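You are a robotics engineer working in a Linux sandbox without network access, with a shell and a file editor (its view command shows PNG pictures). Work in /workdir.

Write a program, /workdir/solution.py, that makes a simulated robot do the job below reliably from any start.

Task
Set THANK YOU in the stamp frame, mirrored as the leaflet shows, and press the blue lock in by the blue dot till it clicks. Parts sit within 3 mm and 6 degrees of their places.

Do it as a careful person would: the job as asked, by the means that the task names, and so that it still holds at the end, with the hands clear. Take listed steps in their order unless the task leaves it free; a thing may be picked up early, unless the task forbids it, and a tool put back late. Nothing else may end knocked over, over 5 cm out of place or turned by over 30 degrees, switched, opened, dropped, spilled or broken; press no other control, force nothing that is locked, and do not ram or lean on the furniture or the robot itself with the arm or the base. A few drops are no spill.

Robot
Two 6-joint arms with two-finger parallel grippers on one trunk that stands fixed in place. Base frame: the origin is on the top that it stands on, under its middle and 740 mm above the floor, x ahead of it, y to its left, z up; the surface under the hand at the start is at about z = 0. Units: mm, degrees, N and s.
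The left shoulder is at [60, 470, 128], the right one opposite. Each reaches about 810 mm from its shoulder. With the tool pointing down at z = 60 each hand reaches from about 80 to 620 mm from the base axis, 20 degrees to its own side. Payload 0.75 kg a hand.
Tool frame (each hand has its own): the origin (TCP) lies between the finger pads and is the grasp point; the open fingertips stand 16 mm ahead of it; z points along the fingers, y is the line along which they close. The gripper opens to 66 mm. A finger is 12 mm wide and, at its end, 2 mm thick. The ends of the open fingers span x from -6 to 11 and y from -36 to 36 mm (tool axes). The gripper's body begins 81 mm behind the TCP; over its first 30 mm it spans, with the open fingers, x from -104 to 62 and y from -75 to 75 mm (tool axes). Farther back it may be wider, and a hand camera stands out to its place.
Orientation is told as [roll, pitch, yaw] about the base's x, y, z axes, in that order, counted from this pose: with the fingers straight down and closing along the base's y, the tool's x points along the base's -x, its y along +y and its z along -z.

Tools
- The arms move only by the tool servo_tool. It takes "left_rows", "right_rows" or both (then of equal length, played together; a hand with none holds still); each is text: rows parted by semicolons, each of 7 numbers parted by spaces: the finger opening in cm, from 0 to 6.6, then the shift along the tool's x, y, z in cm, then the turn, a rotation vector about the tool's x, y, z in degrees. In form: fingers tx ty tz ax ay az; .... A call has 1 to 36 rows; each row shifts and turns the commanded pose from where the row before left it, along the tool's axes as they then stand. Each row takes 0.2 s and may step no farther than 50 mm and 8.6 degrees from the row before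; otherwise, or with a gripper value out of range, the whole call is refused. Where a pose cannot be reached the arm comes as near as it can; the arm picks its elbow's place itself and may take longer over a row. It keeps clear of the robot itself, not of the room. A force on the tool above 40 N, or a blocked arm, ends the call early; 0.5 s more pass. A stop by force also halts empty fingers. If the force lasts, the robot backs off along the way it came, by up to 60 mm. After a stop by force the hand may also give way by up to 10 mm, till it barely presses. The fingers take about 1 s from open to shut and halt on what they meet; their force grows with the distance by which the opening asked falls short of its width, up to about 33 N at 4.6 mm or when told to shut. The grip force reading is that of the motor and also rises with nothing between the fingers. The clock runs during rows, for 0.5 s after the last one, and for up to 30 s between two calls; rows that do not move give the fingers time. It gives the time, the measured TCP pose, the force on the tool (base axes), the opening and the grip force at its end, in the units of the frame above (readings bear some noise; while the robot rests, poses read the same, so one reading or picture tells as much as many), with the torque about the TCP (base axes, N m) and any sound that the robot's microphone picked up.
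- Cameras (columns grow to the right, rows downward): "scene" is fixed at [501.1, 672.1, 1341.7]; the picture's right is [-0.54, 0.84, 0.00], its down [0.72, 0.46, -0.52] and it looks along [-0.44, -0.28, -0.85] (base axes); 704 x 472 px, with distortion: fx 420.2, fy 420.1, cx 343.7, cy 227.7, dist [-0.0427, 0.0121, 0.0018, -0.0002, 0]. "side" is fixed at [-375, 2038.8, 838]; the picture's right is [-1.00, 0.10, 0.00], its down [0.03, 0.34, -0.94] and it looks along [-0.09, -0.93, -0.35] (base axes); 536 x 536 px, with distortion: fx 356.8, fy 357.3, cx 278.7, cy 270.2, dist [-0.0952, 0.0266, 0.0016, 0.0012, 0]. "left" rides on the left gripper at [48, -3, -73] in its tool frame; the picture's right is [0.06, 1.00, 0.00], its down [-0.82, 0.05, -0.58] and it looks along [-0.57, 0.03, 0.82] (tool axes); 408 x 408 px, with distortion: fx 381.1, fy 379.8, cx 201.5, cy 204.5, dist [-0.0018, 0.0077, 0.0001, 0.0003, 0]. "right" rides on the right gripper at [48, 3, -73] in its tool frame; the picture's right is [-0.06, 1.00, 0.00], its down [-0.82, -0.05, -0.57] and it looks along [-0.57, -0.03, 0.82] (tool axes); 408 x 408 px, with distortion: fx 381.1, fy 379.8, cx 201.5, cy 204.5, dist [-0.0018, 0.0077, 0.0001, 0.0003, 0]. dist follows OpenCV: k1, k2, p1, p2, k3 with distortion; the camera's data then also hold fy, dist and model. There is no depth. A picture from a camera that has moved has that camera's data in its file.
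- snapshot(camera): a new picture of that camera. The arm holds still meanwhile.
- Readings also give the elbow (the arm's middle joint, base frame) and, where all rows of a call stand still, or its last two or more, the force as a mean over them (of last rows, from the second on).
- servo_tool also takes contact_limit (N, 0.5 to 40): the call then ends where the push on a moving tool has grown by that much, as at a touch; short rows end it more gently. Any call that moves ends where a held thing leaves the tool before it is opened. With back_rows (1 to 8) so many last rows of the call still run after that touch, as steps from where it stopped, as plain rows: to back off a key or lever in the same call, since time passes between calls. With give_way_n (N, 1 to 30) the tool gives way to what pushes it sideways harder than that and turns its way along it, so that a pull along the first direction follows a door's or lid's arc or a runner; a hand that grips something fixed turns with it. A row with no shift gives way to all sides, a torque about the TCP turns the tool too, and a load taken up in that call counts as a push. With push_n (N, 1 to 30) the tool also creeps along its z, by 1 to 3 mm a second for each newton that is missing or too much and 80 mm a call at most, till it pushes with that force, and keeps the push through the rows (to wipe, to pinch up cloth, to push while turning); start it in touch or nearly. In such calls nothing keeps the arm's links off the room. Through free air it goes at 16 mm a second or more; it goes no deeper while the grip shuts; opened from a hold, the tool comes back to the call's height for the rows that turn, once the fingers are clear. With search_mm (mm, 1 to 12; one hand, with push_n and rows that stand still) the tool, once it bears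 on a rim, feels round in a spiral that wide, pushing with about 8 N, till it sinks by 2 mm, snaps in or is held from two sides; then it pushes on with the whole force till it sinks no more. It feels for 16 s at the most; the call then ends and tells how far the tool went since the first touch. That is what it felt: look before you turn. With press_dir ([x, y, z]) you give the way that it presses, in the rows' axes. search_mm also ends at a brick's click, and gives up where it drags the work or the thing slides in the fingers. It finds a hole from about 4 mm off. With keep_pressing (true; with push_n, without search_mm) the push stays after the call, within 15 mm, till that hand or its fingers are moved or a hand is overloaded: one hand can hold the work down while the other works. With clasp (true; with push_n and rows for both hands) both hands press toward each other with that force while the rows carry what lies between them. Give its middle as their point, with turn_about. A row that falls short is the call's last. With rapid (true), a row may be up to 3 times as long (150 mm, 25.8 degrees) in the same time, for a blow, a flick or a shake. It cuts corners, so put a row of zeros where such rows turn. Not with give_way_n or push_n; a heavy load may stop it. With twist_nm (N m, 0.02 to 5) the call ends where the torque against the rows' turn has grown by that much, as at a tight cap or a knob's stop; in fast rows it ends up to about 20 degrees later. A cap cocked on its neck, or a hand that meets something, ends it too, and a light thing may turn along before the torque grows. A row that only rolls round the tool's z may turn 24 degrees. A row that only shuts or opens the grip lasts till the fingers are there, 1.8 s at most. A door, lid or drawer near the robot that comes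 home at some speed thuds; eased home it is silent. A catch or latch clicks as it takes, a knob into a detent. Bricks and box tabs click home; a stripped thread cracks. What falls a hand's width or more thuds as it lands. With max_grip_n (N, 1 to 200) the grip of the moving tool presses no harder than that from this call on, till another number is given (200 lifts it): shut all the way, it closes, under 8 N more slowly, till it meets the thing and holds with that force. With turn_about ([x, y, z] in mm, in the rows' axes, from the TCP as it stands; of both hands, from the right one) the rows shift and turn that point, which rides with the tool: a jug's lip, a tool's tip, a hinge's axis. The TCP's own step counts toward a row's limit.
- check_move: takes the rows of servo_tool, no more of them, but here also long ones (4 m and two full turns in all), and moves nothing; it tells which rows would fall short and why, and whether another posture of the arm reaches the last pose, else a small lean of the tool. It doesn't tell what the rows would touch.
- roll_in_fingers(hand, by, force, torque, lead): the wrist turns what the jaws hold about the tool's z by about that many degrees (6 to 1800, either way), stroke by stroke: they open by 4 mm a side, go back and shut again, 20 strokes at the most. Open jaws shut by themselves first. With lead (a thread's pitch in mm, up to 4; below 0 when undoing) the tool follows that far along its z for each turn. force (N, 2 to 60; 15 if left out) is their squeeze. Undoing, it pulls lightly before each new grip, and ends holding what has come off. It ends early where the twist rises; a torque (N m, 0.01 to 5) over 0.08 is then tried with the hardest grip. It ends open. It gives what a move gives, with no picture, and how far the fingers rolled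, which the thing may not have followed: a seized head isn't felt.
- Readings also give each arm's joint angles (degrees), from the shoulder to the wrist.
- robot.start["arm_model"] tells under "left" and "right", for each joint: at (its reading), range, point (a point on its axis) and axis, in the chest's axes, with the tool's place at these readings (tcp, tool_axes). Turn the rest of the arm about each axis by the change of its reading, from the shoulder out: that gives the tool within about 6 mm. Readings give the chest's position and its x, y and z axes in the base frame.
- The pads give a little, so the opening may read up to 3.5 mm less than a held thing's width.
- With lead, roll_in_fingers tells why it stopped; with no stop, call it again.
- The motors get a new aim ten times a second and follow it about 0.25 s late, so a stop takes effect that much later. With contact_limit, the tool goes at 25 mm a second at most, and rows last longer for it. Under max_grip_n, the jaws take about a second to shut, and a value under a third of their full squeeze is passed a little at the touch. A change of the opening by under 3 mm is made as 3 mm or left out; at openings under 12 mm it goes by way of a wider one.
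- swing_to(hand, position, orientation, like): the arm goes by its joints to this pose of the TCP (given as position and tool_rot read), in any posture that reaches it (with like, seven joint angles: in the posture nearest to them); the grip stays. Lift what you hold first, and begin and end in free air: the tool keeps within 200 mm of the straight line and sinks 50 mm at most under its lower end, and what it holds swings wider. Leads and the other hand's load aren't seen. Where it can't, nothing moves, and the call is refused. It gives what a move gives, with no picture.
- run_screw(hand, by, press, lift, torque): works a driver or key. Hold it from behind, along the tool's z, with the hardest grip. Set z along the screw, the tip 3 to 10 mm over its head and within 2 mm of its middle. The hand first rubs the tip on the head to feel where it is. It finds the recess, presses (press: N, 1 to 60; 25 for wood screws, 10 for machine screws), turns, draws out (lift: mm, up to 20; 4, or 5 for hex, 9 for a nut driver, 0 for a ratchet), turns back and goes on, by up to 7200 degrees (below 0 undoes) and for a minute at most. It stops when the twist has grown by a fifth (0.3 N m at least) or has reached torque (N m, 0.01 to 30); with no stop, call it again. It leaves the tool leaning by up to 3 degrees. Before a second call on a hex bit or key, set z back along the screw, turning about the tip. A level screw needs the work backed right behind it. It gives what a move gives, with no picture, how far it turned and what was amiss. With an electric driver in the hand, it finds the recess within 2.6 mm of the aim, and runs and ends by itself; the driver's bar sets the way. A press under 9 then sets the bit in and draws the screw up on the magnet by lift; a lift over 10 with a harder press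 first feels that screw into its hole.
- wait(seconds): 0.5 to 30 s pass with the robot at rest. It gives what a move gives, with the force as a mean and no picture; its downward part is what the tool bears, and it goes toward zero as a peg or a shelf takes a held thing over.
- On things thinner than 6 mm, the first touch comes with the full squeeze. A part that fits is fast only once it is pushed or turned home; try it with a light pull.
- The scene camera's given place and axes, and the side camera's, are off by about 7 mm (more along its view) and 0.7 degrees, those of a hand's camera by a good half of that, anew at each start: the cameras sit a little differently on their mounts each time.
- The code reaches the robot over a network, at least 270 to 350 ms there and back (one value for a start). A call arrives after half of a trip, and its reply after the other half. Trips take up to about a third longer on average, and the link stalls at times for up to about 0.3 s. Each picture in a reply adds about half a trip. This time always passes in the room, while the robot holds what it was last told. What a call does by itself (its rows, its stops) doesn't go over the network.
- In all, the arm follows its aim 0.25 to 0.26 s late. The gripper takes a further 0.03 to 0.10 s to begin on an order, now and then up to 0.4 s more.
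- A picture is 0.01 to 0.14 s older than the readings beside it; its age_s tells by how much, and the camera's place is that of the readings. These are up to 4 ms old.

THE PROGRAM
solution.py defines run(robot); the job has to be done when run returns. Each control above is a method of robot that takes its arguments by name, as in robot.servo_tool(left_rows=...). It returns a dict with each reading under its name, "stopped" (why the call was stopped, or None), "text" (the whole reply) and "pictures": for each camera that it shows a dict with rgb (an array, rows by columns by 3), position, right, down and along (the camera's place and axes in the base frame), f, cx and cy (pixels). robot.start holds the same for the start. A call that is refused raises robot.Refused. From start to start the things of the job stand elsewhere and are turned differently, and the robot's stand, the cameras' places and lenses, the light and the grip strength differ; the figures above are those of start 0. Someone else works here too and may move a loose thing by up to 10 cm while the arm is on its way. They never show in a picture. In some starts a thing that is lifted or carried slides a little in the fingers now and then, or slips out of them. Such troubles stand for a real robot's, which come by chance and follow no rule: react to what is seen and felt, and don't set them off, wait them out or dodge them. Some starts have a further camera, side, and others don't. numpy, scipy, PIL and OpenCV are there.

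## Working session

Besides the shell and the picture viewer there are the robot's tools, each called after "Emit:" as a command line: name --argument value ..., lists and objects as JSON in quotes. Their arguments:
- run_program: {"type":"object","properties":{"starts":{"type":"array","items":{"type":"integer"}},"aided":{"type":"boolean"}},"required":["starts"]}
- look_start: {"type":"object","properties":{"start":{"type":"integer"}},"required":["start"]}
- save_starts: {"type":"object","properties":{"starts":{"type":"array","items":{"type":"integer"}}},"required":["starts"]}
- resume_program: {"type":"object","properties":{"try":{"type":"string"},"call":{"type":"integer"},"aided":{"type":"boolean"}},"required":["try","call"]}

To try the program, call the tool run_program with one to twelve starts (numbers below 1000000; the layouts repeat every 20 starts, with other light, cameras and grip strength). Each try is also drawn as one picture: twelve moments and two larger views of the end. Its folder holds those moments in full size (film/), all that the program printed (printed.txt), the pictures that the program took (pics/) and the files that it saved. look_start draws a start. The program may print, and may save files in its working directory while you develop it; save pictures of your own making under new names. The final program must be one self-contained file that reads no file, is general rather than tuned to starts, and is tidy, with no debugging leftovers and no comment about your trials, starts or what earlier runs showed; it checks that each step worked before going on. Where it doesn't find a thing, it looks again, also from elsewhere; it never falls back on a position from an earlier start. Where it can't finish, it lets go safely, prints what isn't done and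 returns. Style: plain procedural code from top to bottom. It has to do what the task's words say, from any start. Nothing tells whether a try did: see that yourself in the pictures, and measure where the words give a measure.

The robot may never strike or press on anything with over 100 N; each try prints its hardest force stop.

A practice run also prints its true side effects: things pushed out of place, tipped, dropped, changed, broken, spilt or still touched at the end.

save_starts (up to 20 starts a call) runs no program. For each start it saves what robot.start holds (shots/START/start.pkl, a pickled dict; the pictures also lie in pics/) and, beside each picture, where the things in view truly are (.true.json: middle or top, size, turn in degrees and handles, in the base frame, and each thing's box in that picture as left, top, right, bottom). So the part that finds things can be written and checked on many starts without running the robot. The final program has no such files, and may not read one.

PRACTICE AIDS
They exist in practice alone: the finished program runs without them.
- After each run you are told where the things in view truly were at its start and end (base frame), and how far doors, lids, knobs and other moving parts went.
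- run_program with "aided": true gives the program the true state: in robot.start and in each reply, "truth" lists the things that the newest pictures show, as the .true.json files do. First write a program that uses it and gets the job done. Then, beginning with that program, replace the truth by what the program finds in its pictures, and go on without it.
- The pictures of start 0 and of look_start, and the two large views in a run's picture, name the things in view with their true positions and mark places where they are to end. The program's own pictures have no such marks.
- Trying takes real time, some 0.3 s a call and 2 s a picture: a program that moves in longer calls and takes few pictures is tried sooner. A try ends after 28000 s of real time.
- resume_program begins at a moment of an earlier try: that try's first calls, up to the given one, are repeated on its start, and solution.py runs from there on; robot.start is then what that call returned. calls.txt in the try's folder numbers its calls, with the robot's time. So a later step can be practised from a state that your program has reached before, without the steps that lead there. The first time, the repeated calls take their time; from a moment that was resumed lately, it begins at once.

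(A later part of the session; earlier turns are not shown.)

```bash
cd /workdir && cat p5.py
```

```text
# ---------------------------------------------------------------- finding the parts

def family(name):
    return 'unread' if name in STROKES else name


def pixels_per_mm(view, point):
    return view.focal.mean() / max((point - view.camera[:3, 3]) @ view.camera[:3, 2], 20)


def material_maps(world, view):
    """For each family of parts, how much each pixel looks like it."""
    frame = cover(view, [carry(world.frame, CORNERS * FRAME_SIZE)], 3)
    letters = np.where(frame, np.maximum(view.wood, view.warm * ramp(view.light, -0.55, -0.3)), view.warm)
    letters = cv2.morphologyEx((letters * view.free).astype(np.float32), cv2.MORPH_CLOSE, np.ones((3, 3), np.uint8))
    return dict(unread=letters, lock=view.blue, spacer=None)


def ground_height(world, point):
    for pose, size, top in [(world.frame, CHANNEL_SIZE, CHANNEL_FLOOR), (world.frame, FRAME_SIZE, FRAME_TOP),
                            (world.board, BOARD_SIZE, BOARD_TOP)]:
        if (np.abs(carry(invert(pose), point[None])[0, :2]) < size[:2] / 2).all():
            return top
    return 0.0


def half_height(poses, sizes):
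    return (np.abs(poses[..., 2, :3]) * sizes).sum(-1) / 2


def squared_up(pose):
    """The pose turned the least that makes one of its faces level."""
    axis = np.abs(pose[2, :3]).argmax()
    up = pose[:3, axis] * np.sign(pose[2, axis])
    return nudge(pose, np.r_[0, 0, 0, unit(np.cross(up, Z)) * np.arccos(min(up[2], 1))])


def lean(pose):
    return np.arccos(min(np.abs(pose[2, :3]).max(), 1))


def along_ray(view, poses, heights):
    """The poses moved along their lines of sight to given heights."""
    eye, offsets = view.camera[:3, 3], poses[..., :3, 3] - view.camera[:3, 3]
    return make_pose(poses[..., :3, :3], eye + offsets * ((heights - eye[2]) / offsets[..., 2])[..., None])


def uncovered(view, depth, points):
    """Whether the points within a part are in the picture, with nothing before the part."""
    return in_sight(view, depth, points + 8 * unit(view.camera[:3, 3] - points))


def whiteness(view, poses, size):
    """How much the uppermost face of each box is white, and brighter than what lies beyond its four sides."""
    order = (np.abs(poses[:, 2, :3]).argmax(1)[:, None] + [1, 2, 0]) % 3
    axes = np.take_along_axis(np.swapaxes(poses[:, :3, :3], 1, 2), order[..., None], 1)
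    axes = axes * np.where(axes[:, 2:, 2:] < 0, -1, 1)
    rim = np.array([[[a, b, 1] if k else [b, a, 1] for b in (-0.6, 0, 0.6)] for k in (0, 1) for a in (-1, 1)]).reshape(-1, 3)
    inner, outer = [project(view, (rim * size[order][:, None] / 2 + np.trunc(rim) * [out, out, 0]) @ axes + poses[:, None, :3, 3])
                    for out in (-2, 2.5)]
    light = sample(view.light, inner)
    sides = np.sort(ramp((light - sample(view.light, outer)).reshape(-1, 4, 3).mean(2), 0, 0.15), 1)
    return sides[:, 1] * (0.6 + 0.4 * sides[:, 0]) * (sample(view.white, inner) * ramp(light, -0.15, 0.1)).mean(1)


def fit_part(view, name, starts, widths, resting, depth, material, reaches, spacing=4):
    """Fits a part from several starts, and gives the results from the best down."""
    scale = pixels_per_mm(view, starts[0, :3, 3])
    tip = np.where(resting, 0.7, 25) * DEG
    spread = np.column_stack(np.broadcast_arrays(8, 8, np.where(resting, 1.5, 3), tip, tip, 25 * DEG, 0.2 * (name == 'unread')))
    reaches = [max(reach * scale, 1) for reach in reaches]
    fit = fit_edges(view, part_edges(name, spacing), starts, spread, reaches, depth, material, widths / SIZES[name][0])
    sizes = SIZES[name] * np.column_stack([fit.stretch, np.ones((len(starts), 2))])
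    points = carry(fit.poses, INNARDS * sizes[:, None])
    shown = uncovered(view, depth, points)
    if name == 'spacer':
        filled = whiteness(view, fit.poses, SIZES[name])
    else:
        filled = (sample(material, project(view, points)) * shown).sum(1) / (shown.sum(1) + 0.1)
    merits = fit.score * filled * (fit.seen / scale) ** 0.4 * np.where(resting, 1, 0.88) * (np.abs(sizes[:, 0] - 22) < 11)
    return [SimpleNamespace(name=name, pose=fit.poses[k], size=sizes[k], resting=resting[k], merit=merits[k],
                            score=fit.score[k] * filled[k], shown=shown[k].mean(), scale=scale) for k in np.argsort(-merits)]


def refit(view, guesses, depth, material, reaches=(2, 1.2, 0.7, 0.5, 0.4)):
    starts, widths, resting = map(np.array, zip(*[(guess.pose, guess.size[0], guess.resting) for guess in guesses]))
    return fit_part(view, guesses[0].name, starts, widths, resting, depth, material, reaches)


@functools.cache
def postures():
    """Ways for a box to lie, on a face or tipped about a level edge, and whether each is on a face."""
    faces = [turn(Z, 0), turn(X, np.pi / 2), turn(Y, np.pi / 2)]
    tipped = [face @ turn(axis, angle * DEG) for face, axis in zip(faces + faces[:1], (X, Y, Z, Y))
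              for angle in (-60, -30, 30, 60)]
    tipped = tipped[:4] + tipped[-4:] + [faces[1] @ turn(Z, angle * DEG) for angle in (-60, -30, 30, 60)]
    poses = turn(Z, np.arange(0, 180, 15) * DEG) @ np.array(faces + tipped)[:, None]
    return poses.reshape(-1, 4, 4), np.arange(poses.shape[0] * 12) < 36


def find_box(world, view, name, pixel, depth, material):
    """The boxes that fit best around a pixel, in whatever way they lie."""
    poses, resting = postures()
    spot = backproject(view, pixel, 20)
    grounds = {ground_height(world, spot + offset) for offset in grid([-14, 0, 14], [-14, 0, 14], [0])}
    starts = []
    for ground, width in itertools.product(sorted(grounds), (18, 24) if name == 'unread' else SIZES[name][:1]):
        heights = ground + half_height(poses, np.r_[width, SIZES[name][1:]])
        chosen = resting | (ground == min(grounds) and width != 18)
        starts.append((along_ray(view, shift(spot) @ poses, heights)[chosen], np.full(chosen.sum(), width), resting[chosen]))
    rough = fit_part(view, name, *map(np.concatenate, zip(*starts)), depth, material, (5, 4, 2.5, 1.5, 1), spacing=9)
    best = [guess for guess in rough if guess.resting][:14] + [guess for guess in rough if not guess.resting][:12]
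    fits = refit(view, [settled(world, view, guess) for guess in best], depth, material)
    return sorted(fits, key=lambda fit: -fit.merit * (1 if fit.resting or len(grounds) > 1 else 0.85))


def settled(world, view, guess):
    """The guess put down on the ground, and on a face if it nearly is."""
    resting = guess.resting or lean(guess.pose) < 6 * DEG
    pose = squared_up(guess.pose) if resting else guess.pose
    corners = carry(pose, CORNERS * guess.size)
    if resting:
        height = ground_height(world, pose[:3, 3]) + half_height(pose, guess.size)
    else:
        height = pose[2, 3] + max(ground_height(world, corner) - corner[2] for corner in corners[np.argsort(corners[:, 2])[:2]])
    return SimpleNamespace(**{**vars(guess), 'pose': along_ray(view, pose, height), 'resting': resting})


@functools.cache
def letter_patterns():
    """Points on a face, in parts of its size, and each letter's ink there."""
    points = grid(*[np.linspace(-0.44, 0.44, 20)] * 2)
    inks = np.array([sample(cv2.GaussianBlur(ink_picture(letter) * 1.0, (0, 0), 7), (points * SIZES[letter][:2] * 8 + 128)[None])[0]
                     for letter in STROKES])
    return points, unit(inks - inks.mean(1, keepdims=True))


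def read_letter(view, box, depth):
    """The likeliest letters on the box's faces, each with the pose that it would give the part."""
    points, inks = letter_patterns()
    faces = [turn(Z, 0), turn(X, np.pi)] + [turn(axis, side * np.pi / 2) for axis in (X, Y) for side in (-1, 1)]
    readings = []
    for face, quarter in itertools.product(faces, range(4)):
        facing = face @ turn(Z, quarter * np.pi / 2)
        size = np.abs(box.size @ facing[:3, :3])
        surface = box.pose @ facing @ shift(Z * size[2] / 2)
        spots = carry(surface, np.column_stack([points * size[:2], np.full(len(points), 0.8)]))
        if unit(view.camera[:3, 3] - surface[:3, 3]) @ surface[:3, 2] < 0.25 or in_sight(view, depth, spots[None]).mean() < 0.85:
            continue
        dark = -sample(view.light, project(view, spots)[None])[0]
        if dark.std() > 0.12:
            readings += [(match, letter, surface) for match, letter in zip(inks @ unit(dark - dark.mean()), STROKES)]
    readings = sorted(readings, key=lambda reading: -reading[0])[:4]
    return [SimpleNamespace(name=letter, size=SIZES[letter], pose=surface @ shift(-Z * SIZES[letter][2] / 2),
                            resting=box.resting, match=match) for match, letter, surface in readings if match > 0.35]


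def letter_match(view, part, depth):
    return max([guess.match for guess in read_letter(view, part, depth)
                if guess.name == part.name and guess.pose[:3, 1] @ part.pose[:3, 1] > 0.9], default=0)


def identify(world, view, boxes, depth, material):
    """The letter that one of the boxes shows, fitted by its strokes, or None."""
    guesses = sorted([guess for box in boxes for guess in read_letter(view, box, depth)], key=lambda guess: -guess.match)
    best = None
    for name in list(dict.fromkeys(guess.name for guess in guesses))[:3]:
        fit = refit(view, [settled(world, view, guess) for guess in guesses if guess.name == name][:3], depth, material)[0]
        fit.match = letter_match(view, fit, depth)
        if fit.match > 0.7 and (best is None or fit.match * fit.score > best.match * best.score):
            best = fit
    return best


def find_part(world, view, name, pixel, depth, material):
    boxes = find_box(world, view, name, pixel, depth, material)
    return name == 'unread' and identify(world, view, boxes[:6], depth, material) or boxes[0]


def follow(world, view, thing, depth, material):
    """What the picture shows where a thing was: the thing again, another, or None."""
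    near = [SimpleNamespace(**{**vars(thing), 'pose': shift(offset) @ thing.pose})
            for offset in np.vstack([0 * X, 3 * X, -3 * X, 3 * Y, -3 * Y])]
    same = refit(view, [settled(world, view, guess) for guess in near], depth, material, (3, 2, 1.2, 0.7, 0.5, 0.4))[0]
    if thing.name in STROKES and letter_match(view, same, depth) > 0.8:
        return same
    found = find_part(world, view, family(thing.name), project(view, thing.pose[:3, 3]), depth, material)
    best = same if same.merit > 0.85 * found.merit and found.name not in STROKES else found
    return best if convincing(best) else None


def follow_set_part(view, thing, depth, material):
    """A part in the line has too few edges of its own to be searched for, so it stays unless it is plainly gone."""
    near = [SimpleNamespace(**{**vars(thing), 'pose': thing.pose @ shift(X * along)}) for along in (0, -3, 3)]
    same = refit(view, near, depth, material)[0]
    if letter_match(view, same, depth) > 0.75 or (thing.name not in STROKES and same.score > 0.45):
        return same
    top = project(view, carry(squared_up(thing.pose), grid([-0.3, 0, 0.3], [-0.3, 0, 0.3], [0.5]) * thing.size))[None]
    looks = dict(unread=ramp(view.light, -0.6, -0.3), lock=view.blue, spacer=view.white)[family(thing.name)]
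    return thing if sample(looks, top).max() > 0.5 else None


def convincing(part):
    return part.score > 0.38 and part.shown > 0.5


def sight_leaflet(world, view, depth):
    """Fits the line on which the leaflet stands."""
    edges = np.array(edge_line(-200 * X, 200 * X, 8, (-Y, -Y), -Z))
    offsets = np.arange(-24, 25, 6)
    starts = shift(offsets[:, None] * world.board[:3, 1]) @ world.leaflet
    paper = view.white * ramp(view.light, -0.2, 0.1)
    fit = fit_edges(view, edges, starts, np.r_[8, 0, 0, 0, 0, 1 * DEG, 0], [6, 4, 2, 1.3, 1.3], depth, paper)
    best = (fit.score - 0.004 * np.abs(offsets)).argmax()
    if fit.score[best] > 0.45 and fit.seen[best] > 120:
        world.leaflet = fit.poses[best]


def refit_frame(world, view, depth):
    """Follows the frame, which has some play between its stops. False if it isn't where it was."""
    starts = world.frame @ shift(grid([-3, 0, 3], [-3, 0, 3], [0]))
    spread = np.r_[2.5, 2.5, 1, 0.15 * DEG, 0.15 * DEG, 1 * DEG, 0]
    brown = view.warm * ramp(view.light, 0, -0.3)
    fit = fit_edges(view, frame_edges(), starts, spread, [7, 5, 3, 2, 1.5, 1.5], depth, brown)
    best = (fit.score - 0.01 * length((fit.poses - world.frame)[:, :3, 3])).argmax()
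    if fit.score[best] < 0.25 or fit.seen[best] < 150:
        return False
    pose = fit.poses[best]
    world.frame = shift(pose[:3, 3]) @ turn(Z, np.arctan2(pose[1, 0], pose[0, 0]))
    return True


def measure_grip(world, view):
    """Fits the held part between the fingers, in the tool's axes. False if it isn't seen there."""
    arm, part = view.arm, view.arm.held
    material = material_maps(world, view)[family(part.name)]
    local = SimpleNamespace(**{**vars(view), 'camera': camera_mount(arm)})
    edges, stretch = part_edges(part.name, 2), part.size[0] / SIZES[part.name][0]
    for slips in (grid([0], [0], [0], [0], [-5, 0, 5], [0]), grid(range(-8, 9, 4), [0], range(-8, 13, 4), [0], range(-40, 41, 10), [0])):
        starts = nudge(arm.grip, slips * [1, 1, 1, DEG, DEG, DEG])
        fit = fit_edges(local, edges, starts, np.r_[3, 0.7, 3, 0.7 * DEG, 8 * DEG, 0.7 * DEG, 0], [9, 6, 4, 3, 2, 2],
                        depth_map(view, []), material, np.full(len(starts), stretch))
        best = (fit.score * fit.seen ** 0.3).argmax()
        if fit.score[best] > 0.5:
            break
    if fit.score[best] > 0.2:
        arm.grip = fit.poses[best]
    return fit.score[best] > 0.2


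def seed_maps(world, view, materials):
    """Where each family of parts may be: its colour, off the leaflet, and for the spacer off the towel's stripes."""
    scale = pixels_per_mm(view, backproject(view, view.centre, 20))
    small, large = [np.ones((2 * round(size * scale) + 1,) * 2, np.uint8) for size in (2, 20)]
    sheet = carry(world.leaflet, grid(np.linspace(-0.5, 0.5, 9), [0], np.linspace(0, 1, 9)) * LEAFLET_SIZE)
    allowed = view.free & ~cover(view, [sheet], 2)
    towel = cv2.morphologyEx(cv2.morphologyEx(view.yellow.astype(np.uint8), cv2.MORPH_OPEN, small), cv2.MORPH_CLOSE, large)
    light = np.where(allowed, view.light, -3).astype(np.float32)
    pale = view.white * ramp(light - cv2.morphologyEx(light, cv2.MORPH_OPEN, large), 0.08, 0.22) * (light > 0.03) * (towel == 0)
    return dict(unread=materials['unread'] * allowed, lock=materials['lock'] * allowed, spacer=pale)


def keep(world, part):
    """Lists a part in place of those that it overlaps. A letter is known in one place only."""
    for thing in list(world.things):
        if min(box_distance(thing.pose[:3, 3], part.pose, part.size), box_distance(part.pose[:3, 3], thing.pose, thing.size)) < 2:
            world.things = [other for other in world.things if other is not thing]
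        elif thing.name == part.name and thing.name in STROKES:
            thing.name = 'unread'
    world.things.append(part)


def observe(world, view):
    """Brings the list of loose things up to date with a picture."""
    materials = material_maps(world, view)
    fixtures = [(world.frame, FRAME_SIZE), (world.board, BOARD_SIZE)]
    if view.arm.held is not None:
        fixtures.append((view.tool @ view.arm.grip, view.arm.held.size))
    backdrop = depth_map(view, fixtures)

    def depth_without(skip):
        return np.minimum(backdrop, depth_map(view, [(thing.pose, thing.size) for thing in world.things if thing is not skip]))

    for thing in sorted(world.things, key=lambda thing: length(thing.pose[:3, 3] - view.camera[:3, 3])):
        points = carry(thing.pose, INNARDS * thing.size)[None]
        if uncovered(view, backdrop, points).mean() > 0.7 and any(thing is other for other in world.things):
            depth = depth_without(thing)
            if uncovered(view, depth, points).mean() > min(thing.shown, 0.85):
                world.things = [other for other in world.things if other is not thing]
                material = materials[family(thing.name)]
                if in_line(world, thing, 4):
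                    part = follow_set_part(view, thing, depth, material)
                else:
                    part = follow(world, view, thing, depth, material)
                if part is not None:
                    keep(world, part)
    sight_leaflet(world, view, depth_without(None))
    scale = pixels_per_mm(view, backproject(view, view.centre, 20))
    for name, seeds in seed_maps(world, view, materials).items():
        for _ in range(8):
            seeds = seeds * ~cover(view, [carry(thing.pose, CORNERS * thing.size) for thing in world.things]
                                   + [carry(pose, CORNERS * size) for pose, size in fixtures[2:]], round(2 * scale))
            fill = cv2.GaussianBlur(seeds.astype(np.float32), (0, 0), 6 * scale, borderType=cv2.BORDER_CONSTANT)
            _, most, _, pixel = cv2.minMaxLoc(fill)
            if most < (0.35 if name == 'spacer' else 0.55):
                break
            part = find_part(world, view, name, np.array(pixel, float), depth_without(None), materials[name])
            if convincing(part):
                keep(world, part)
            seeds = cv2.circle(seeds.astype(np.float32), pixel, round(13 * scale), 0, -1)
```

```bash
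cd /workdir && cat p6.py p7.py p9.py
```

```text
# ---------------------------------------------------------------- planning

def symmetries(name):
    """The turns that leave a part looking the same."""
    halves = [turn(Z, 0), turn(Z, np.pi), turn(X, np.pi), turn(Y, np.pi)]
    if name == 'spacer':
        return np.array(halves + [half @ turn(X, np.pi / 2) for half in halves])
    return np.array(halves if name == 'lock' else halves[:2] if name in ('H', 'N', 'O') else halves[:1])


def slot(name):
    """A part's place in the frame's axes, with the line tight against the channel's far end."""
    before = sum(SIZES[other][0] for other in LINE[:LINE.index(name)])
    width, _, height = SIZES[name]
    return shift([CHANNEL_SIZE[0] / 2 - before - width / 2, 0, FRAME_SIZE[2] / 2 - CHANNEL_SIZE[2] + height / 2])


def misplacement(world, thing):
    """How a part is shifted and turned from its place, in the frame's axes."""
    steps = difference(invert(world.frame) @ thing.pose @ symmetries(thing.name), slot(thing.name))
    return steps[length(steps[:, 3:]).argmin()]


def in_line(world, thing, tolerance):
    if thing.name not in LINE:
        return False
    step = misplacement(world, thing)
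    return np.abs(step[:3]).max() < tolerance and length(step[3:]) < 2 * tolerance * DEG


def shortfall(gap, least, ample):
    """A cost that grows as a gap falls from ample to the least allowed."""
    return np.where(gap < least, np.inf, 3 * ramp(gap, ample, least) ** 2)


def rate(arm, tools, hovers, opening, boxes):
    """The cost of tool poses and the poses above them: strain, slant, and want of room for the hand."""
    costs = strain(joints_for(arm, tools)) + 0.5 * strain(joints_for(arm, hovers)) + 1.5 * (1 + tools[:, 2, 2])
    for points, least, ample in [(finger_points(opening), 0, 7), (body_points(), 5, 20)]:
        possible = np.isfinite(costs)
        costs[possible] += shortfall(clearance(tools[possible], points, boxes), least, ample)
    return costs


def staying_bonus(arm, hovers):
    """Favours the plan that the hand is already following."""
    steps = difference(hovers, whereabouts(arm))
    return 1.0 * ramp(length(steps[:, 3:]), 20 * DEG, 6 * DEG) * ramp(length(steps[:, :2]), 90, 10)


def raised(poses, sizes):
    """The shift that lifts parts at these poses above all the others."""
    return shift(Z * (PARTS_TOP + 10 + half_height(poses, sizes) - poses[..., 2, 3])[..., None])


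def turns_left(name, poses):
    """How many quarter turns it takes to stand parts at these poses up. An unread part should lie."""
    if name == 'unread':
        return 1 + 0.5 * np.abs(poses[..., 2, 2])
    return np.arccos(np.clip((poses[..., None, :, :] @ symmetries(name))[..., 2, 2].max(-1), -1, 1)) / (np.pi / 2)


def slot_plans(world, arm, part, grips, opening):
    """For each grip, the cost of setting the part straight into the frame, and the turn that it goes in with."""
    costs = np.full((len(grips), len(symmetries(part.name))), np.inf)
    if part.name in LINE:
        place = world.frame @ slot(part.name)
        tools = place @ invert(grips[:, None] @ symmetries(part.name))
        upright = (tools[..., 2, 2] < -np.cos(24 * DEG)) & (np.abs(tools[..., :3, 1] @ place[:3, 1]) > 0.95)
        if upright.any():
            costs[upright] = rate(arm, tools[upright], raised(place, part.size) @ tools[upright], opening, obstacles(world, part))
    return costs.min(1), symmetries(part.name)[costs.argmin(1)]


def stances(part):
    """The six ways for a part to stand on the board, and what each costs in further handling."""
    faces = np.array([turn(Z, 0), turn(X, np.pi)] + [turn(axis, side * np.pi / 2) for axis in (X, Y) for side in (-1, 1)])
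    return shift(Z * (BOARD_TOP + half_height(faces, part.size))[:, None]) @ faces, 4 + 5 * turns_left(part.name, faces)


def stance_costs(part, grips, opening):
    """What each stance would cost with each grip on an empty board."""
    poses, further = stances(part)
    tools = poses @ invert(grips)[:, None]
    costs = further + 1.5 * (1 + tools[..., 2, 2])
    for points, least, ample in [(finger_points(opening)[:8], 0, 7), (box_corners(HAND_BOXES), 5, 20)]:
        costs += shortfall((tools[..., 2, :3] @ points.T).min(-1) + tools[..., 2, 3] - BOARD_TOP, least, ample)
    return costs


def open_spots(world, part):
    """Spots on the board to put a part down on, with costs that favour room and easy reach."""
    spots = carry(world.board, grid(np.arange(-240, 241, 20), np.arange(-110, 111, 20), [-BOARD_TOP / 2]))
    boxes = [(thing.pose, thing.size) for thing in world.things if thing is not part] + [(world.frame, FRAME_SIZE)]
    room = np.min([box_distance(spots + 22 * Z, pose, size) for pose, size in boxes], 0)
    reach = strain(joints_for(world.arms[0], shift(spots + 60 * Z) @ turn(Z, -np.pi / 3) @ TOOL_DOWN))
    costs = 0.5 * shortfall(room, 28, 55) + ramp(room, 100, 30) + np.minimum(reach, 3) + world.whim[:len(spots)]
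    chosen = []
    for k in np.argsort(costs)[:np.isfinite(costs).sum()]:
        if len(chosen) < 24 and all(length(spots[k] - spots[other]) > 35 for other in chosen):
            chosen.append(k)
    return spots[chosen], costs[chosen]


def board_plan(world, arm, part, grip, opening, spots):
    """The cheapest way to put a held part down on the board: its cost and the part's pose."""
    poses, further = stances(part)
    bare = stance_costs(part, grip[None], opening)[0]
    useful = np.isfinite(bare) & (bare < bare.min() + 6)
    if not useful.any() or not len(spots[0]):
        return np.inf, None
    places = shift(spots[0])[:, None, None] @ turn(Z, np.arange(0, 360, 20) * DEG)[:, None] @ poses[useful]
    costs = np.broadcast_to(spots[1][:, None, None] + further[useful], places.shape[:3]).ravel()
    places = places.reshape(-1, 4, 4)
    tools = places @ invert(grip)
    hovers = raised(places, part.size) @ tools
    costs = costs + rate(arm, tools, hovers, opening, obstacles(world, part))
    if arm.held is not None:
        costs -= staying_bonus(arm, hovers)
    return costs.min(), places[costs.argmin()]


def grips_across(part, axis):
    """Grips that close along one of the part's axes, as its poses in the tool's axes, by orientation
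    and by the fingertips' place on it. Also what each costs for a poor hold."""
    across = [turn(Z, np.pi / 2), turn(Z, 0), turn(X, np.pi / 2)][axis]
    turns = (turn(Y, np.arange(0, 360, 7.5) * DEG) @ np.array([across, turn(X, np.pi) @ across])[:, None]).reshape(-1, 4, 4)
    turns = turns[(part.pose @ invert(turns))[:, 2, 2] < -np.cos(58 * DEG)]
    offsets = grid([-8, -4, 0, 4, 8], [0], np.arange(-8, 11, 2))
    grips = shift(FINGERTIP + offsets) @ turns[:, None]
    pad = carry(invert(grips), FINGERTIP + grid([-3.5, 0, 3.5], [0], [-1, -4, -7, -10]))
    bite = ramp((part.size / 2 - np.abs(pad)).min(-1), -1.5, 2.5).mean(-1)
    return grips, shortfall(bite, 0.45, 1) + 0.003 * (offsets ** 2).sum(1)


def best_grasp(world, part):
    """The arm and grasp that bring a part toward its place at the least cost, or None."""
    options = []
    for arm, axis in itertools.product(world.arms, range(3)):
        opening = part.size[axis] + 2 * FINGER_ROOM
        grips, costs = grips_across(part, axis)
        good = np.isfinite(costs)
        if not good.any():
            continue
        tools = part.pose @ invert(grips[good])
        back = np.maximum((PARTS_TOP + 12 - carry(tools, FINGERTIP[None])[:, 0, 2]) / -tools[:, 2, 2], 40)
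        hovers = tools @ shift(-Z * back[:, None])
        costs[good] += rate(arm, tools, hovers, opening, obstacles(world, part)) - staying_bonus(arm, hovers)
        hover_poses, direct, staged = np.zeros_like(grips), np.full(costs.shape, np.inf), np.full(costs.shape, np.inf)
        hover_poses[good], good = hovers, np.isfinite(costs)
        if good.any():
            direct[good] = slot_plans(world, arm, part, grips[good], opening)[0]
            staged[good] = stance_costs(part, grips[good], opening).min(1)
        for row, k in enumerate((costs + np.minimum(direct, staged)).argmin(1)):
            options.append(SimpleNamespace(arm=arm, grip=grips[row, k], hover=hover_poses[row, k], opening=opening,
                                           cost=costs[row, k], direct=direct[row, k], staged=staged[row, k]))
    options.sort(key=lambda option: option.cost + min(option.direct, option.staged))
    best, least, spots = None, np.inf, open_spots(world, part)
    for option in options[:12]:
        if option.cost + min(option.direct, option.staged) > least - 0.5:
            break
        if option.staged < option.direct:
            option.staged = board_plan(world, option.arm, part, option.grip, option.opening, spots)[0]
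        if option.cost + min(option.direct, option.staged) < least:
            best, least = option, option.cost + min(option.direct, option.staged)
    return best


# ---------------------------------------------------------------- handling

def successor(world, thing):
    """What the list now holds in a thing's place, or None."""
    same = [other for other in world.things if family(other.name) == family(thing.name)
            and length(other.pose[:3, 3] - thing.pose[:3, 3]) < 18]
    return min(same, key=lambda other: length(other.pose[:3, 3] - thing.pose[:3, 3]), default=None)


def closing_axis(grip):
    return np.abs(grip[1, :3]).argmax()


def holding(arm):
    return arm.width > arm.held.size[closing_axis(arm.grip)] - 5


def let_go(world, arm):
    """Opens the fingers, lists the part where the hand left it, draws back and looks."""
    part, width = arm.held, arm.held.size[closing_axis(arm.grip)]
    part.pose, part.shown = whereabouts(arm) @ arm.grip, 0.5
    world.last_seen[part.name] = part.pose[:3, 3]
    if holding(arm):
        keep(world, part)
    arm.held = None
    set_fingers(world, arm, width + 2 * FINGER_ROOM)
    rise(world, arm, -whereabouts(arm)[:3, 2])
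    observe(world, look(world, arm))


def close_on(world, part, grasp):
    """Goes the last of the way, shuts the fingers and lifts. False if they hold nothing of the part's width."""
    arm, axis = grasp.arm, closing_axis(grasp.grip)
    place_tool(world, arm, part.pose @ invert(grasp.grip), 1.5)
    grip = invert(whereabouts(arm)) @ part.pose
    set_fingers(world, arm, 0)
    closing = grip[:3, axis] * np.sign(grip[1, axis])
    arm.held, arm.grip = part, nudge(grip, np.r_[-grip[1, 3] * Y, np.cross(closing, Y)])
    world.things = [thing for thing in world.things if thing is not part]
    if part.name == 'unread' and axis == 0 and 12 < arm.width < 32:
        part.size = np.r_[arm.width + PAD_GIVE, part.size[1:]]
    if abs(arm.width + PAD_GIVE - part.size[axis]) > 3.5 and (part.name != 'unread' or not 12 < arm.width < 36):
        let_go(world, arm)
        return False
    rise(world, arm)
    return True


def pick_up(world, part):
    """Closes in on a part, looking and planning anew at each stage. Gives the arm that holds it, or None."""
    name = part.name
    for stage in range(7):
        grasp = best_grasp(world, part)
        if grasp is None:
            return None
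        arm, tool = grasp.arm, part.pose @ invert(grasp.grip)
        step = difference(invert(tool) @ whereabouts(arm), np.eye(4))
        short = FINGERTIP[2] + 5 - carry(grasp.grip, CORNERS * part.size)[:, 2].min()
        lined_up = stage > 0 and length(step[3:]) < 16 * DEG and length(step[:2]) < 18 and step[2] > -150
        if lined_up and step[2] > -short - 10 and length(step[3:]) < 9 * DEG and length(step[:2]) < 6:
            return arm if close_on(world, part, grasp) else None
        arm.opening = grasp.opening
        if lined_up:
            glide(world, arm, tool @ shift(-short * Z))
        else:
            for any_arm in world.arms:
                rise(world, any_arm, -whereabouts(any_arm)[:3, 2])
            travel(world, arm, grasp.hover)
        observe(world, look(world, arm))
        part = successor(world, part)
        if part is None or part.name != name:
            return None
    return None


def check_load(world, arm):
    """Looks at the held part and at what lies below it. None if the part is gone."""
    view = look(world, arm)
    if not holding(arm):
        return None
    measure_grip(world, view)
    observe(world, view)
    return view


def put_down(world, arm, place):
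    """Lowers the held part until it stands on the board."""
    glide(world, arm, shift(8 * Z) @ place @ invert(arm.grip))
    for _ in range(3):
        glide(world, arm, shift(-2 * Z) @ place @ invert(arm.grip), pace=4, touching=True)
        if (whereabouts(arm) @ arm.grip)[2, 3] < place[2, 3] + 2:
            break
        place = shift(-1.5 * Z) @ place


def line_up(world, arm):
    """Measures the held part and the frame in one picture. Gives how the part is off its place,
    and the gap to the part before it; or None if part or frame are gone."""
    view = check_load(world, arm)
    if view is None:
        return None
    boxes = [(thing.pose, thing.size) for thing in world.things] + [(view.tool @ arm.grip, arm.held.size)]
    if not refit_frame(world, view, depth_map(view, boxes)):
        return None
    step = difference(invert(world.frame) @ view.tool @ arm.grip, slot(arm.held.name))
    before = known(world, LINE[LINE.index(arm.held.name) - 1]) if arm.held.name != LINE[0] else None
    return step, (misplacement(world, before)[0] if before else 0) - step[0]


def insert(world, arm):
    """Lowers the held part into the channel a little short of its place, and slides it up to the line."""
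    name = arm.held.name

    def tool_at(along, above):
        return world.frame @ shift([along, 0, above]) @ slot(name) @ invert(arm.grip)

    mouth = CHANNEL_SIZE[2] + 4
    for attempt in range(3):
        for _ in range(3):
            place_tool(world, arm, tool_at(-ENTRY_GAP, mouth), 0.7)
            found = line_up(world, arm)
            if found is None:
                return False
            if abs(found[0][1]) < 0.9 and length(found[0][3:]) < 2 * DEG and found[1] > 2.5:
                break
        contact = found[0][0] + found[1]
        entry = -ENTRY_GAP
        if name == 'lock':
            entry = max(contact, 0) + 1.5
            glide(world, arm, tool_at(entry, mouth), pace=3, touching=True)
        glide(world, arm, tool_at(entry, -1), pace=3, touching=True)
        if difference(whereabouts(arm), tool_at(entry, 0))[2] < 8:
            break
    else:
        return False
    for push in (2.5, 4.5, 6.5):
        glide(world, arm, tool_at(max(contact, 0) + push, -push / 2), pace=3, touching=True)
        found = line_up(world, arm)
        if found is None:
            return False
        if found[1] < 0.8 and found[0][0] > -1.5 and found[0][2] < 2:
            break
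    return True


def deliver(world, arm):
    """Takes the held part into the frame if the grip allows it, and else to the board, turned toward upright."""
    part, to_frame = arm.held, True
    opening = part.size[closing_axis(arm.grip)] + 2 * FINGER_ROOM
    for _ in range(8):
        if check_load(world, arm) is None:
            break
        cost, place = board_plan(world, arm, part, arm.grip, opening, open_spots(world, part))
        direct, symmetry = slot_plans(world, arm, part, arm.grip[None], opening)
        into_frame = to_frame and np.isfinite(direct[0]) and direct[0] < cost + 1
        if into_frame:
            arm.grip = arm.grip @ symmetry[0]
            place = world.frame @ shift(-ENTRY_GAP * X) @ slot(part.name)
        if place is None:
            break
        hover = raised(place, part.size) @ place @ invert(arm.grip)
        step = difference(hover, whereabouts(arm))
        if length(step[:3]) > 30 or length(step[3:]) > 15 * DEG:
            travel(world, arm, hover)
        elif not into_frame:
            put_down(world, arm, place)
            break
        elif insert(world, arm) or not holding(arm):
            break
        else:
            to_frame = False
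            rise(world, arm)
    let_go(world, arm)


# ---------------------------------------------------------------- the job

def known(world, name):
    return max([thing for thing in world.things if thing.name == name], key=lambda thing: thing.score, default=None)


def survey(world):
    """Looks the board and its surroundings over, row by row."""
    spots = grid(np.linspace(290, -290, 5), [-135, 0, 125], [10]).reshape(5, 3, 3)
    spots[1::2] = spots[1::2, ::-1]
    for spot in carry(world.board, spots.reshape(-1, 3)):
        view = look_at(world, [world.arms[int(spot[1] < 0)]], spot, 290)
        if view is not None:
            learn_grey(world, view)
            observe(world, view)


def search(world, name, scatter):
    """Looks for a part from new places, beginning where it was last seen, until it or a new unread block turns up."""
    unread = sum(thing.name == 'unread' for thing in world.things)
    start = world.last_seen.get(name, world.board[:3, 3])
    spots = carry(world.board, grid(np.linspace(-420, 420, 7), [-260, -135, 0, 125], [10]))
    spots[:, :2] += world.random.normal(0, scatter, (len(spots), 2))
    for spot in [start * [1, 1, 0], *spots[np.argsort(length(spots - start))]]:
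        view = look_at(world, world.arms, spot, 290)
        if view is not None:
            observe(world, view)
        if known(world, name) or (name in STROKES and sum(thing.name == 'unread' for thing in world.things) > unread):
            return


def examine(world, thing):
    """Looks at an unread block from above and from both ends. Gives it back if it is still unread."""
    for end in (0, 1, -1):
        along = thing.pose[:3, 2] * [1, 1, 0]
        if end == 1:
            ends = along * np.sign(thing.pose[2, 2] + 0.01)
        direction = Z if end == 0 else Z + 1.2 * end * ends
        view = look_at(world, world.arms, thing.pose[:3, 3], 160, direction=direction)
        if view is not None:
            observe(world, view)
        thing = successor(world, thing)
        if thing is None or thing.name != 'unread':
            return None
    return thing


def move_part(world, part):
    world.whim = world.random.uniform(0, 0.3, 400)
    world.last_seen[part.name] = part.pose[:3, 3]
    arm = pick_up(world, part)
    if arm is not None:
        deliver(world, arm)
    for arm in world.arms:
        rise(world, arm, -whereabouts(arm)[:3, 2])


def work_on(world, name, attempt):
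    """Takes the next step toward setting a part."""
    part = known(world, name)
    unread = [thing for thing in world.things if thing.name == 'unread']
    if part is None and name in STROKES and unread:
        part = examine(world, min(unread, key=lambda thing: abs(thing.size[0] - SIZES[name][0])))
    elif part is None:
        search(world, name, 8 * attempt)
    if part is not None:
        move_part(world, part)


def not_set(world):
    return [name for name in LINE if known(world, name) is None or not in_line(world, known(world, name), 3)]


def make_world(robot):
    arms = [SimpleNamespace(hand=hand, calibration=np.zeros(16), lag=FRICTION_LAG.copy(), skew=np.zeros(6),
                            opening=WIDE_OPEN, in_step=False, held=None, grip=None, grey=np.zeros(3), greys=[])
            for hand in SIDE]
    world = SimpleNamespace(robot=robot, arms=arms, things=[], last_seen={}, frame=None, board=None, leaflet=None,
                            random=np.random.default_rng(0))
    note_reply(world, robot.start)
    for arm in arms:
        arm.command = arm.joints
    return world


def run(robot):
    world = make_world(robot)
    swing(world, world.arms[1], PARKED)
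    if not (find_frame(world) and calibrate(world)):
        print('Not done: the stamp frame was not found.')
        return
    world.leaflet = world.board @ shift([0, 180, -BOARD_TOP / 2]) @ turn(X, -LEAFLET_LEAN)
    survey(world)
    attempts = dict.fromkeys(LINE, 0)
    while not_set(world) and attempts[not_set(world)[0]] < 7:
        name = not_set(world)[0]
        work_on(world, name, attempts[name])
        attempts[name] += 1
    print('Not set:', not_set(world))
    for arm in world.arms:
        move_joints(world, arm, PARKED)
```

```bash
cd /workdir && cat build.sh devtail.py devhooks.py rep.py dlib.py fric.py lib.py view.py; ls runs
```

```text
#!/bin/sh
# build.sh [final]
if [ "$1" = final ]; then cat p[1-9].py > solution.py; else cat p[1-9].py devtail.py devhooks.py > solution.py; fi
python -m py_compile solution.py


# ======== development logging only
import pickle as _pk, time as _time, traceback as _tb, os as _os
np.set_printoptions(linewidth=220, suppress=True, precision=2)
_LOG = []
_DBG = []
def dbg(*a):
    _DBG.append('[%d] ' % len(_LOG) + ' '.join(str(x) for x in a))
class _Rec:
    def __init__(s, robot):
        s._r = robot; s.start = robot.start; s.Refused = robot.Refused
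    def __getattr__(s, name):
        def call(**kw):
            try:
                r = getattr(s._r, name)(**kw)
            except s.Refused as e:
                _LOG.append((name, kw, 'REFUSED ' + str(e))); dbg('REFUSED', name, e); raise
            _LOG.append((name, kw, {k: v for k, v in r.items() if k != 'pictures'}))
            if name == 'snapshot':
                _LOG[-1][2]['pictures'] = {c: {**p, 'rgb': cv2.imencode('.png', p['rgb'])[1]} for c, p in r['pictures'].items()}
            else:
                extra = [l for l in r['text'].split('\n') if l and not l.startswith(('left_', 'right_', 'chest', 'time_s', 'left joints allow', 'right joints allow'))]
                if extra or r['stopped']: dbg(name, 'STOPPED' if r['stopped'] else '', r['stopped'] or '', extra)
            return r
        return call
_run = run
def _wrap(name, after):
    f = globals()[name]
    def g(*a, **k):
        r = f(*a, **k); after(r, *a, **k); return r
    globals()[name] = g
def _save(robot):
    _pk.dump(({k: v for k, v in robot.start.items() if k != 'pictures'}, _LOG), open('calls.pkl', 'wb'))
    open('dbg.txt', 'w').write('\n'.join(_DBG) + '\n')
def run(robot):
    t = _time.process_time()
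    try:
        _run(_Rec(robot))
    except Exception:
        print(_tb.format_exc()[-1500:])
    finally:
        print('calls', len(_LOG), 'pics', sum(l[0] == 'snapshot' for l in _LOG), 'cpu %.0f' % (_time.process_time() - t))
        _save(robot)
_U = np.array([1, 1, 1, DEG, DEG, DEG])
def _t(p): return 'None' if p is None else '%s%s ln%.0f s%.2f' % (p.name, p.pose[:3, 3].round(1), np.degrees(lean(p.pose)), p.score)
def _pre(name, before):
    f = globals()[name]
    def g(*a, **k):
        before(*a, **k); return f(*a, **k)
    globals()[name] = g
_STATES = {}
def _state(w, *a):
    r, w.robot = w.robot, None
    rep, w.reply = w.reply, {k: v for k, v in w.reply.items() if k != 'pictures'}
    _STATES[len(_LOG)] = _pk.dumps(w); w.robot = r; w.reply = rep
    _pk.dump(_STATES, open('states.pkl', 'wb')) if a and a[0] == 'save' else None
_WORLD = []
_wrap('make_world', lambda r, robot: _WORLD.append(r))
_save0 = _save
def _save(robot):
    _save0(robot); _pk.dump(_STATES, open('states.pkl', 'wb'))
_pre('look', _state)
_wrap('sight_landmark', lambda r, w, v, lm: r or dbg('not seen', lm))
_wrap('move_joints', lambda r, w, a, j: dbg('  travel', a.hand, np.degrees(j).round(0), 'err', np.degrees(a.joints - j).round(1), 'tcp', a.reading[:3, 3].round(0)))
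_wrap('glide', lambda r, w, a, t, **k: dbg('    glide', 'touch' if k.get('touching') else '', (t @ shift(FINGERTIP))[:3, 3].round(0), 'miss', (difference(whereabouts(a) @ shift(FINGERTIP), t @ shift(FINGERTIP)) / _U).round(1), 'F', np.round(w.reply[a.hand + '_contact_force'])))
_wrap('swing', lambda r, w, a, j: dbg('  swing', a.hand, 'err', np.degrees(a.joints - j).round(1)))
_wrap('survey', lambda r, w: dbg('SURVEY', '; '.join(_t(t) for t in w.things)))
_pre('work_on', lambda w, n, k: (_state(w), dbg('WORK', n, k, _t(known(w, n)), 't=%.0f' % w.reply['time_s'])))
_pre('search', lambda w, n, k: dbg('SEARCH', n))
_wrap('examine', lambda r, w, t: dbg('EXAMINED', _t(t), '->', _t(successor(w, t))))
_wrap('best_grasp', lambda r, w, p: dbg('  grasp', _t(p), 'NONE' if r is None else '%s ax%d tilt %.0f c%.1f d%.1f s%.1f off %s' % (r.arm.hand, closing_axis(r.grip), np.degrees(np.arccos(-(p.pose @ invert(r.grip))[2, 2])), r.cost, r.direct, r.staged, (r.grip[:3, 3] - FINGERTIP)[::2])))
_wrap('set_fingers', lambda r, w, a, o: dbg('  fingers %.0f -> %.1f' % (o, a.width)))
_mg = measure_grip
def measure_grip(w, v):
    g = v.arm.grip; r = _mg(w, v); dbg('  grip', r, 'change', (difference(v.arm.grip, g) / _U).round(1), 'at', (v.arm.grip[:3, 3] - FINGERTIP).round(1), 'w', v.arm.width); return r
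_rf = refit_frame
def refit_frame(w, v, d):
    g = w.frame; r = _rf(w, v, d); dbg('  frame', r, (difference(w.frame, g) / _U)[[0, 1, 2, 5]].round(1)); return r
_wrap('line_up', lambda r, w, a: dbg('  line_up', r and ((r[0] / _U).round(1), round(float(r[1]), 1))))
_wrap('insert', lambda r, w, a: dbg('  INSERT', r))
_pre('put_down', lambda w, a, p: dbg('  PUT', p[:3, 3].round(0), 'turns', turns_left(a.held.name, p)))
_wrap('let_go', lambda r, w, a: dbg('  LINE', ' '.join('%s%s' % (n[:2], (misplacement(w, known(w, n)) / _U).round(1)) for n in LINE if known(w, n) and in_line(w, known(w, n), 12))))
# rep.py RUN call... : re-run perception on logged pictures from the saved states and draw the result
from dlib import *
def state(run,i):
    d=sorted(glob.glob('runs/'+run+'*'))[-1]
    if d not in CACHE: CACHE[d]=pickle.load(open(d+'/states.pkl','rb')),calls(run)[1]
    S,L=CACHE[d];w=pickle.loads(S[i-1]);r=L[i-1][2];h,p=shot(r);arm=w.arms[h=='right'];v=make_view(arm,p,arm.width);read_colours(v);v.rgb=p['rgb'];return w,v,r
CACHE={}
def picture(w,v,i,k=1):
    im=cv2.resize(v.rgb[...,::-1],None,fx=k,fy=k,interpolation=cv2.INTER_CUBIC)
    for t in w.things:
        if (t.pose[:3,3]-v.camera[:3,3])@v.camera[:3,2]>30:
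            draw(im,v,t,dict(unread=(0,0,255),spacer=(255,0,255)).get(t.name,(0,255,0)),k);cv2.putText(im,'%.2f'%t.score,tuple((project(v,t.pose[:3,3])*k).astype(int).tolist()),0,.45,(255,255,255),1)
    if v.arm.held is not None: draw(im,v,SimpleNamespace(name=v.arm.held.name,size=v.arm.held.size,pose=v.tool@v.arm.grip),(255,255,0),k)
    e=frame_edges()[:,0];e=carry(w.frame,e[e[:,2]>12]);e=e[(e-v.camera[:3,3])@v.camera[:3,2]>30]
    for p in project(v,e)*k: cv2.circle(im,(int(p[0]*16),int(p[1]*16)),16,(0,255,255),-1,cv2.LINE_AA,4)
    cv2.putText(im,str(i),(4,24),0,.9,(0,255,0),2);return im
def rerun(w,v):
    arm=v.arm
    if arm.held is not None and holding(arm): measure_grip(w,v)
    observe(w,v)
    if arm.held is not None: refit_frame(w,v,depth_map(v,[(t.pose,t.size) for t in w.things]+[(v.tool@arm.grip,arm.held.size)]))
if __name__=='__main__':
    o=[];ids=[]
    for a in sys.argv[2:]:
        if '-' in a: lo,hi=map(int,a.split('-'));ids+=[i+1 for i,l in enumerate(calls(sys.argv[1])[1]) if l[0]=='snapshot' and lo<=i+1<=hi]
        else: ids.append(int(a))
    for i in ids:
        w,v,r=state(sys.argv[1],i);rerun(w,v);o.append(picture(w,v,i))
    montage(o,4,'v/a.png',1)
from lib import *
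RUNS={1:'009_start1',**{s:'010_start%d'%s for s in (22,24,26,27,31,34,35,36,37,39)}}
def load(s):
    w=pickle.load(open(f'data/w_{s}.pkl','rb'));st,L=calls(RUNS[s]);out=[]
    for i,(n,k,r) in enumerate(L):
        if n=='snapshot': out.append((i+1,r))
    return w,out
def mkview(w,r):
    h,p=shot(r);v=make_view(w.arms[h=='right'],p,r.get(h+'_gripper_width',66));read_colours(v);v.rgb=p['rgb'];return v
def truth(r):
    t=r['truth'];t=t['things'] if isinstance(t,dict) else t;o={}
    for x in t:
        n=x['name']
        if n.startswith('letter'): o[n[7].upper()]=x
        elif n.startswith('spacer'): o['spacer']=x
        elif n=='type lock': o['lock']=x
    return o
def draw(im,v,t,col=(0,255,0),k=1):
    c=project(v,carry(t.pose,CORNERS*t.size))*k+(k-1)/2;eye=carry(invert(t.pose),v.camera[None,:3,3])[0]
    for i in range(8):
        for b,ax in ((4,0),(2,1),(1,2)):
            if not i&b:
                oth=[a for a in range(3) if a!=ax]
                if any(np.sign(CORNERS[i,a])*eye[a]>t.size[a]/2 for a in oth): cv2.line(im,tuple((c[i]*16).astype(int).tolist()),tuple((c[i|b]*16).astype(int).tolist()),col,1,cv2.LINE_AA,4)
    if t.name in STROKES and eye[2]>17:
        for s in STROKES[t.name]:
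            p=np.array(s)*[t.size[0]/2-4,9.5];p=project(v,carry(t.pose,np.c_[p,np.full(len(p),INK_HEIGHT)]))*k+(k-1)/2
            cv2.polylines(im,[(p*16).astype(np.int32)],False,(0,255,255),1,cv2.LINE_AA,4)
def prep(w):
    w.leaflet=w.board@shift([0,180,-6])@turn(X,-LEAFLET_LEAN);w.things=[]
from lib import *
def series(run):
    st,L=calls(run);cmd={h:None for h in SIDE};out=[]
    for i,(n,k,r) in enumerate(L):
        if isinstance(r,str): continue
        if n=='swing_to':
            h=k['hand'];cmd[h]=make_pose(Rotation.from_euler('xyz',k['orientation'],degrees=True).as_matrix(),k['position'])@TOOL_DOWN
            out.append((i+1,h,inverse(h,cmd[h])[None],inverse(h,rtool(r,h)),'swing',r))
        elif n=='servo_tool':
            h='left' if 'left_rows' in k else 'right'
            if cmd[h] is None: continue
            P=[]
            for row in k[h+'_rows'].split(';'):
                v=np.array(row.split(),float);cmd[h]=cmd[h]@make_pose(turn(v[4:]*DEG)[:3,:3],v[1:4]*10);P.append(cmd[h])
            if r['stopped'] or 'out of reach' in r['text']: cmd[h]=None;continue
            out.append((i+1,h,inverse(h,np.array(P)),inverse(h,rtool(r,h)),'rows',r))
    return out
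def grav(j):
    _,lift,el,tw,be,_=j.T;up,fo=np.sin(lift+ELBOW_KINK),np.sin(lift+el);to=np.cos(lift+el)*np.cos(tw)*np.sin(be)+fo*np.cos(be)
    return up,fo,to
import glob as _g
for _f in sorted(_g.glob('/workdir/p[1-9].py')): exec(compile(open(_f).read(),_f,'exec'))
import pickle,glob,sys,time
from view import calls
from grid import grid as montage
np.set_printoptions(linewidth=220,suppress=True,precision=2)
def rtool(r,h): return make_pose(Rotation.from_euler('xyz',r[h+'_tool_rot'],degrees=True).as_matrix(),r[h+'_position'])@TOOL_DOWN
def shot(r):
    h,p=list(r['pictures'].items())[0];return h,{**p,'rgb':cv2.imdecode(p['rgb'],1)}
import pickle,glob,sys,cv2,numpy as np
from grid import grid
def calls(run): return pickle.load(open(sorted(glob.glob('runs/'+run+'*'))[-1]+'/calls.pkl','rb'))
def pics(run):
    return [(i+1,cv2.imdecode(list(r['pictures'].values())[0]['rgb'],1)) for i,(n,k,r) in enumerate(calls(run)[1]) if n=='snapshot']
if __name__=='__main__':
    # view.py run first_call last_call cols scale
    a,b=int(sys.argv[2]),int(sys.argv[3]);o=[]
    for i,im in pics(sys.argv[1]):
        if a<=i<=b:
            im=im[:,:,::-1].copy();cv2.putText(im,str(i),(4,24),0,.9,(0,255,0),2);o.append(im)
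    grid(o,int(sys.argv[4]),'v/a.png',float(sys.argv[5]))
002_start0
003_start0
004_start1
004_start5
004_start9
005_start1
005_start13
005_start5
005_start9
006_start13
007_start13
008_start2
009_start1
010_start22
010_start24
010_start26
010_start27
010_start31
010_start34
010_start35
010_start36
010_start37
010_start39
011_start40
012_start40
012_start41
013_start40
```

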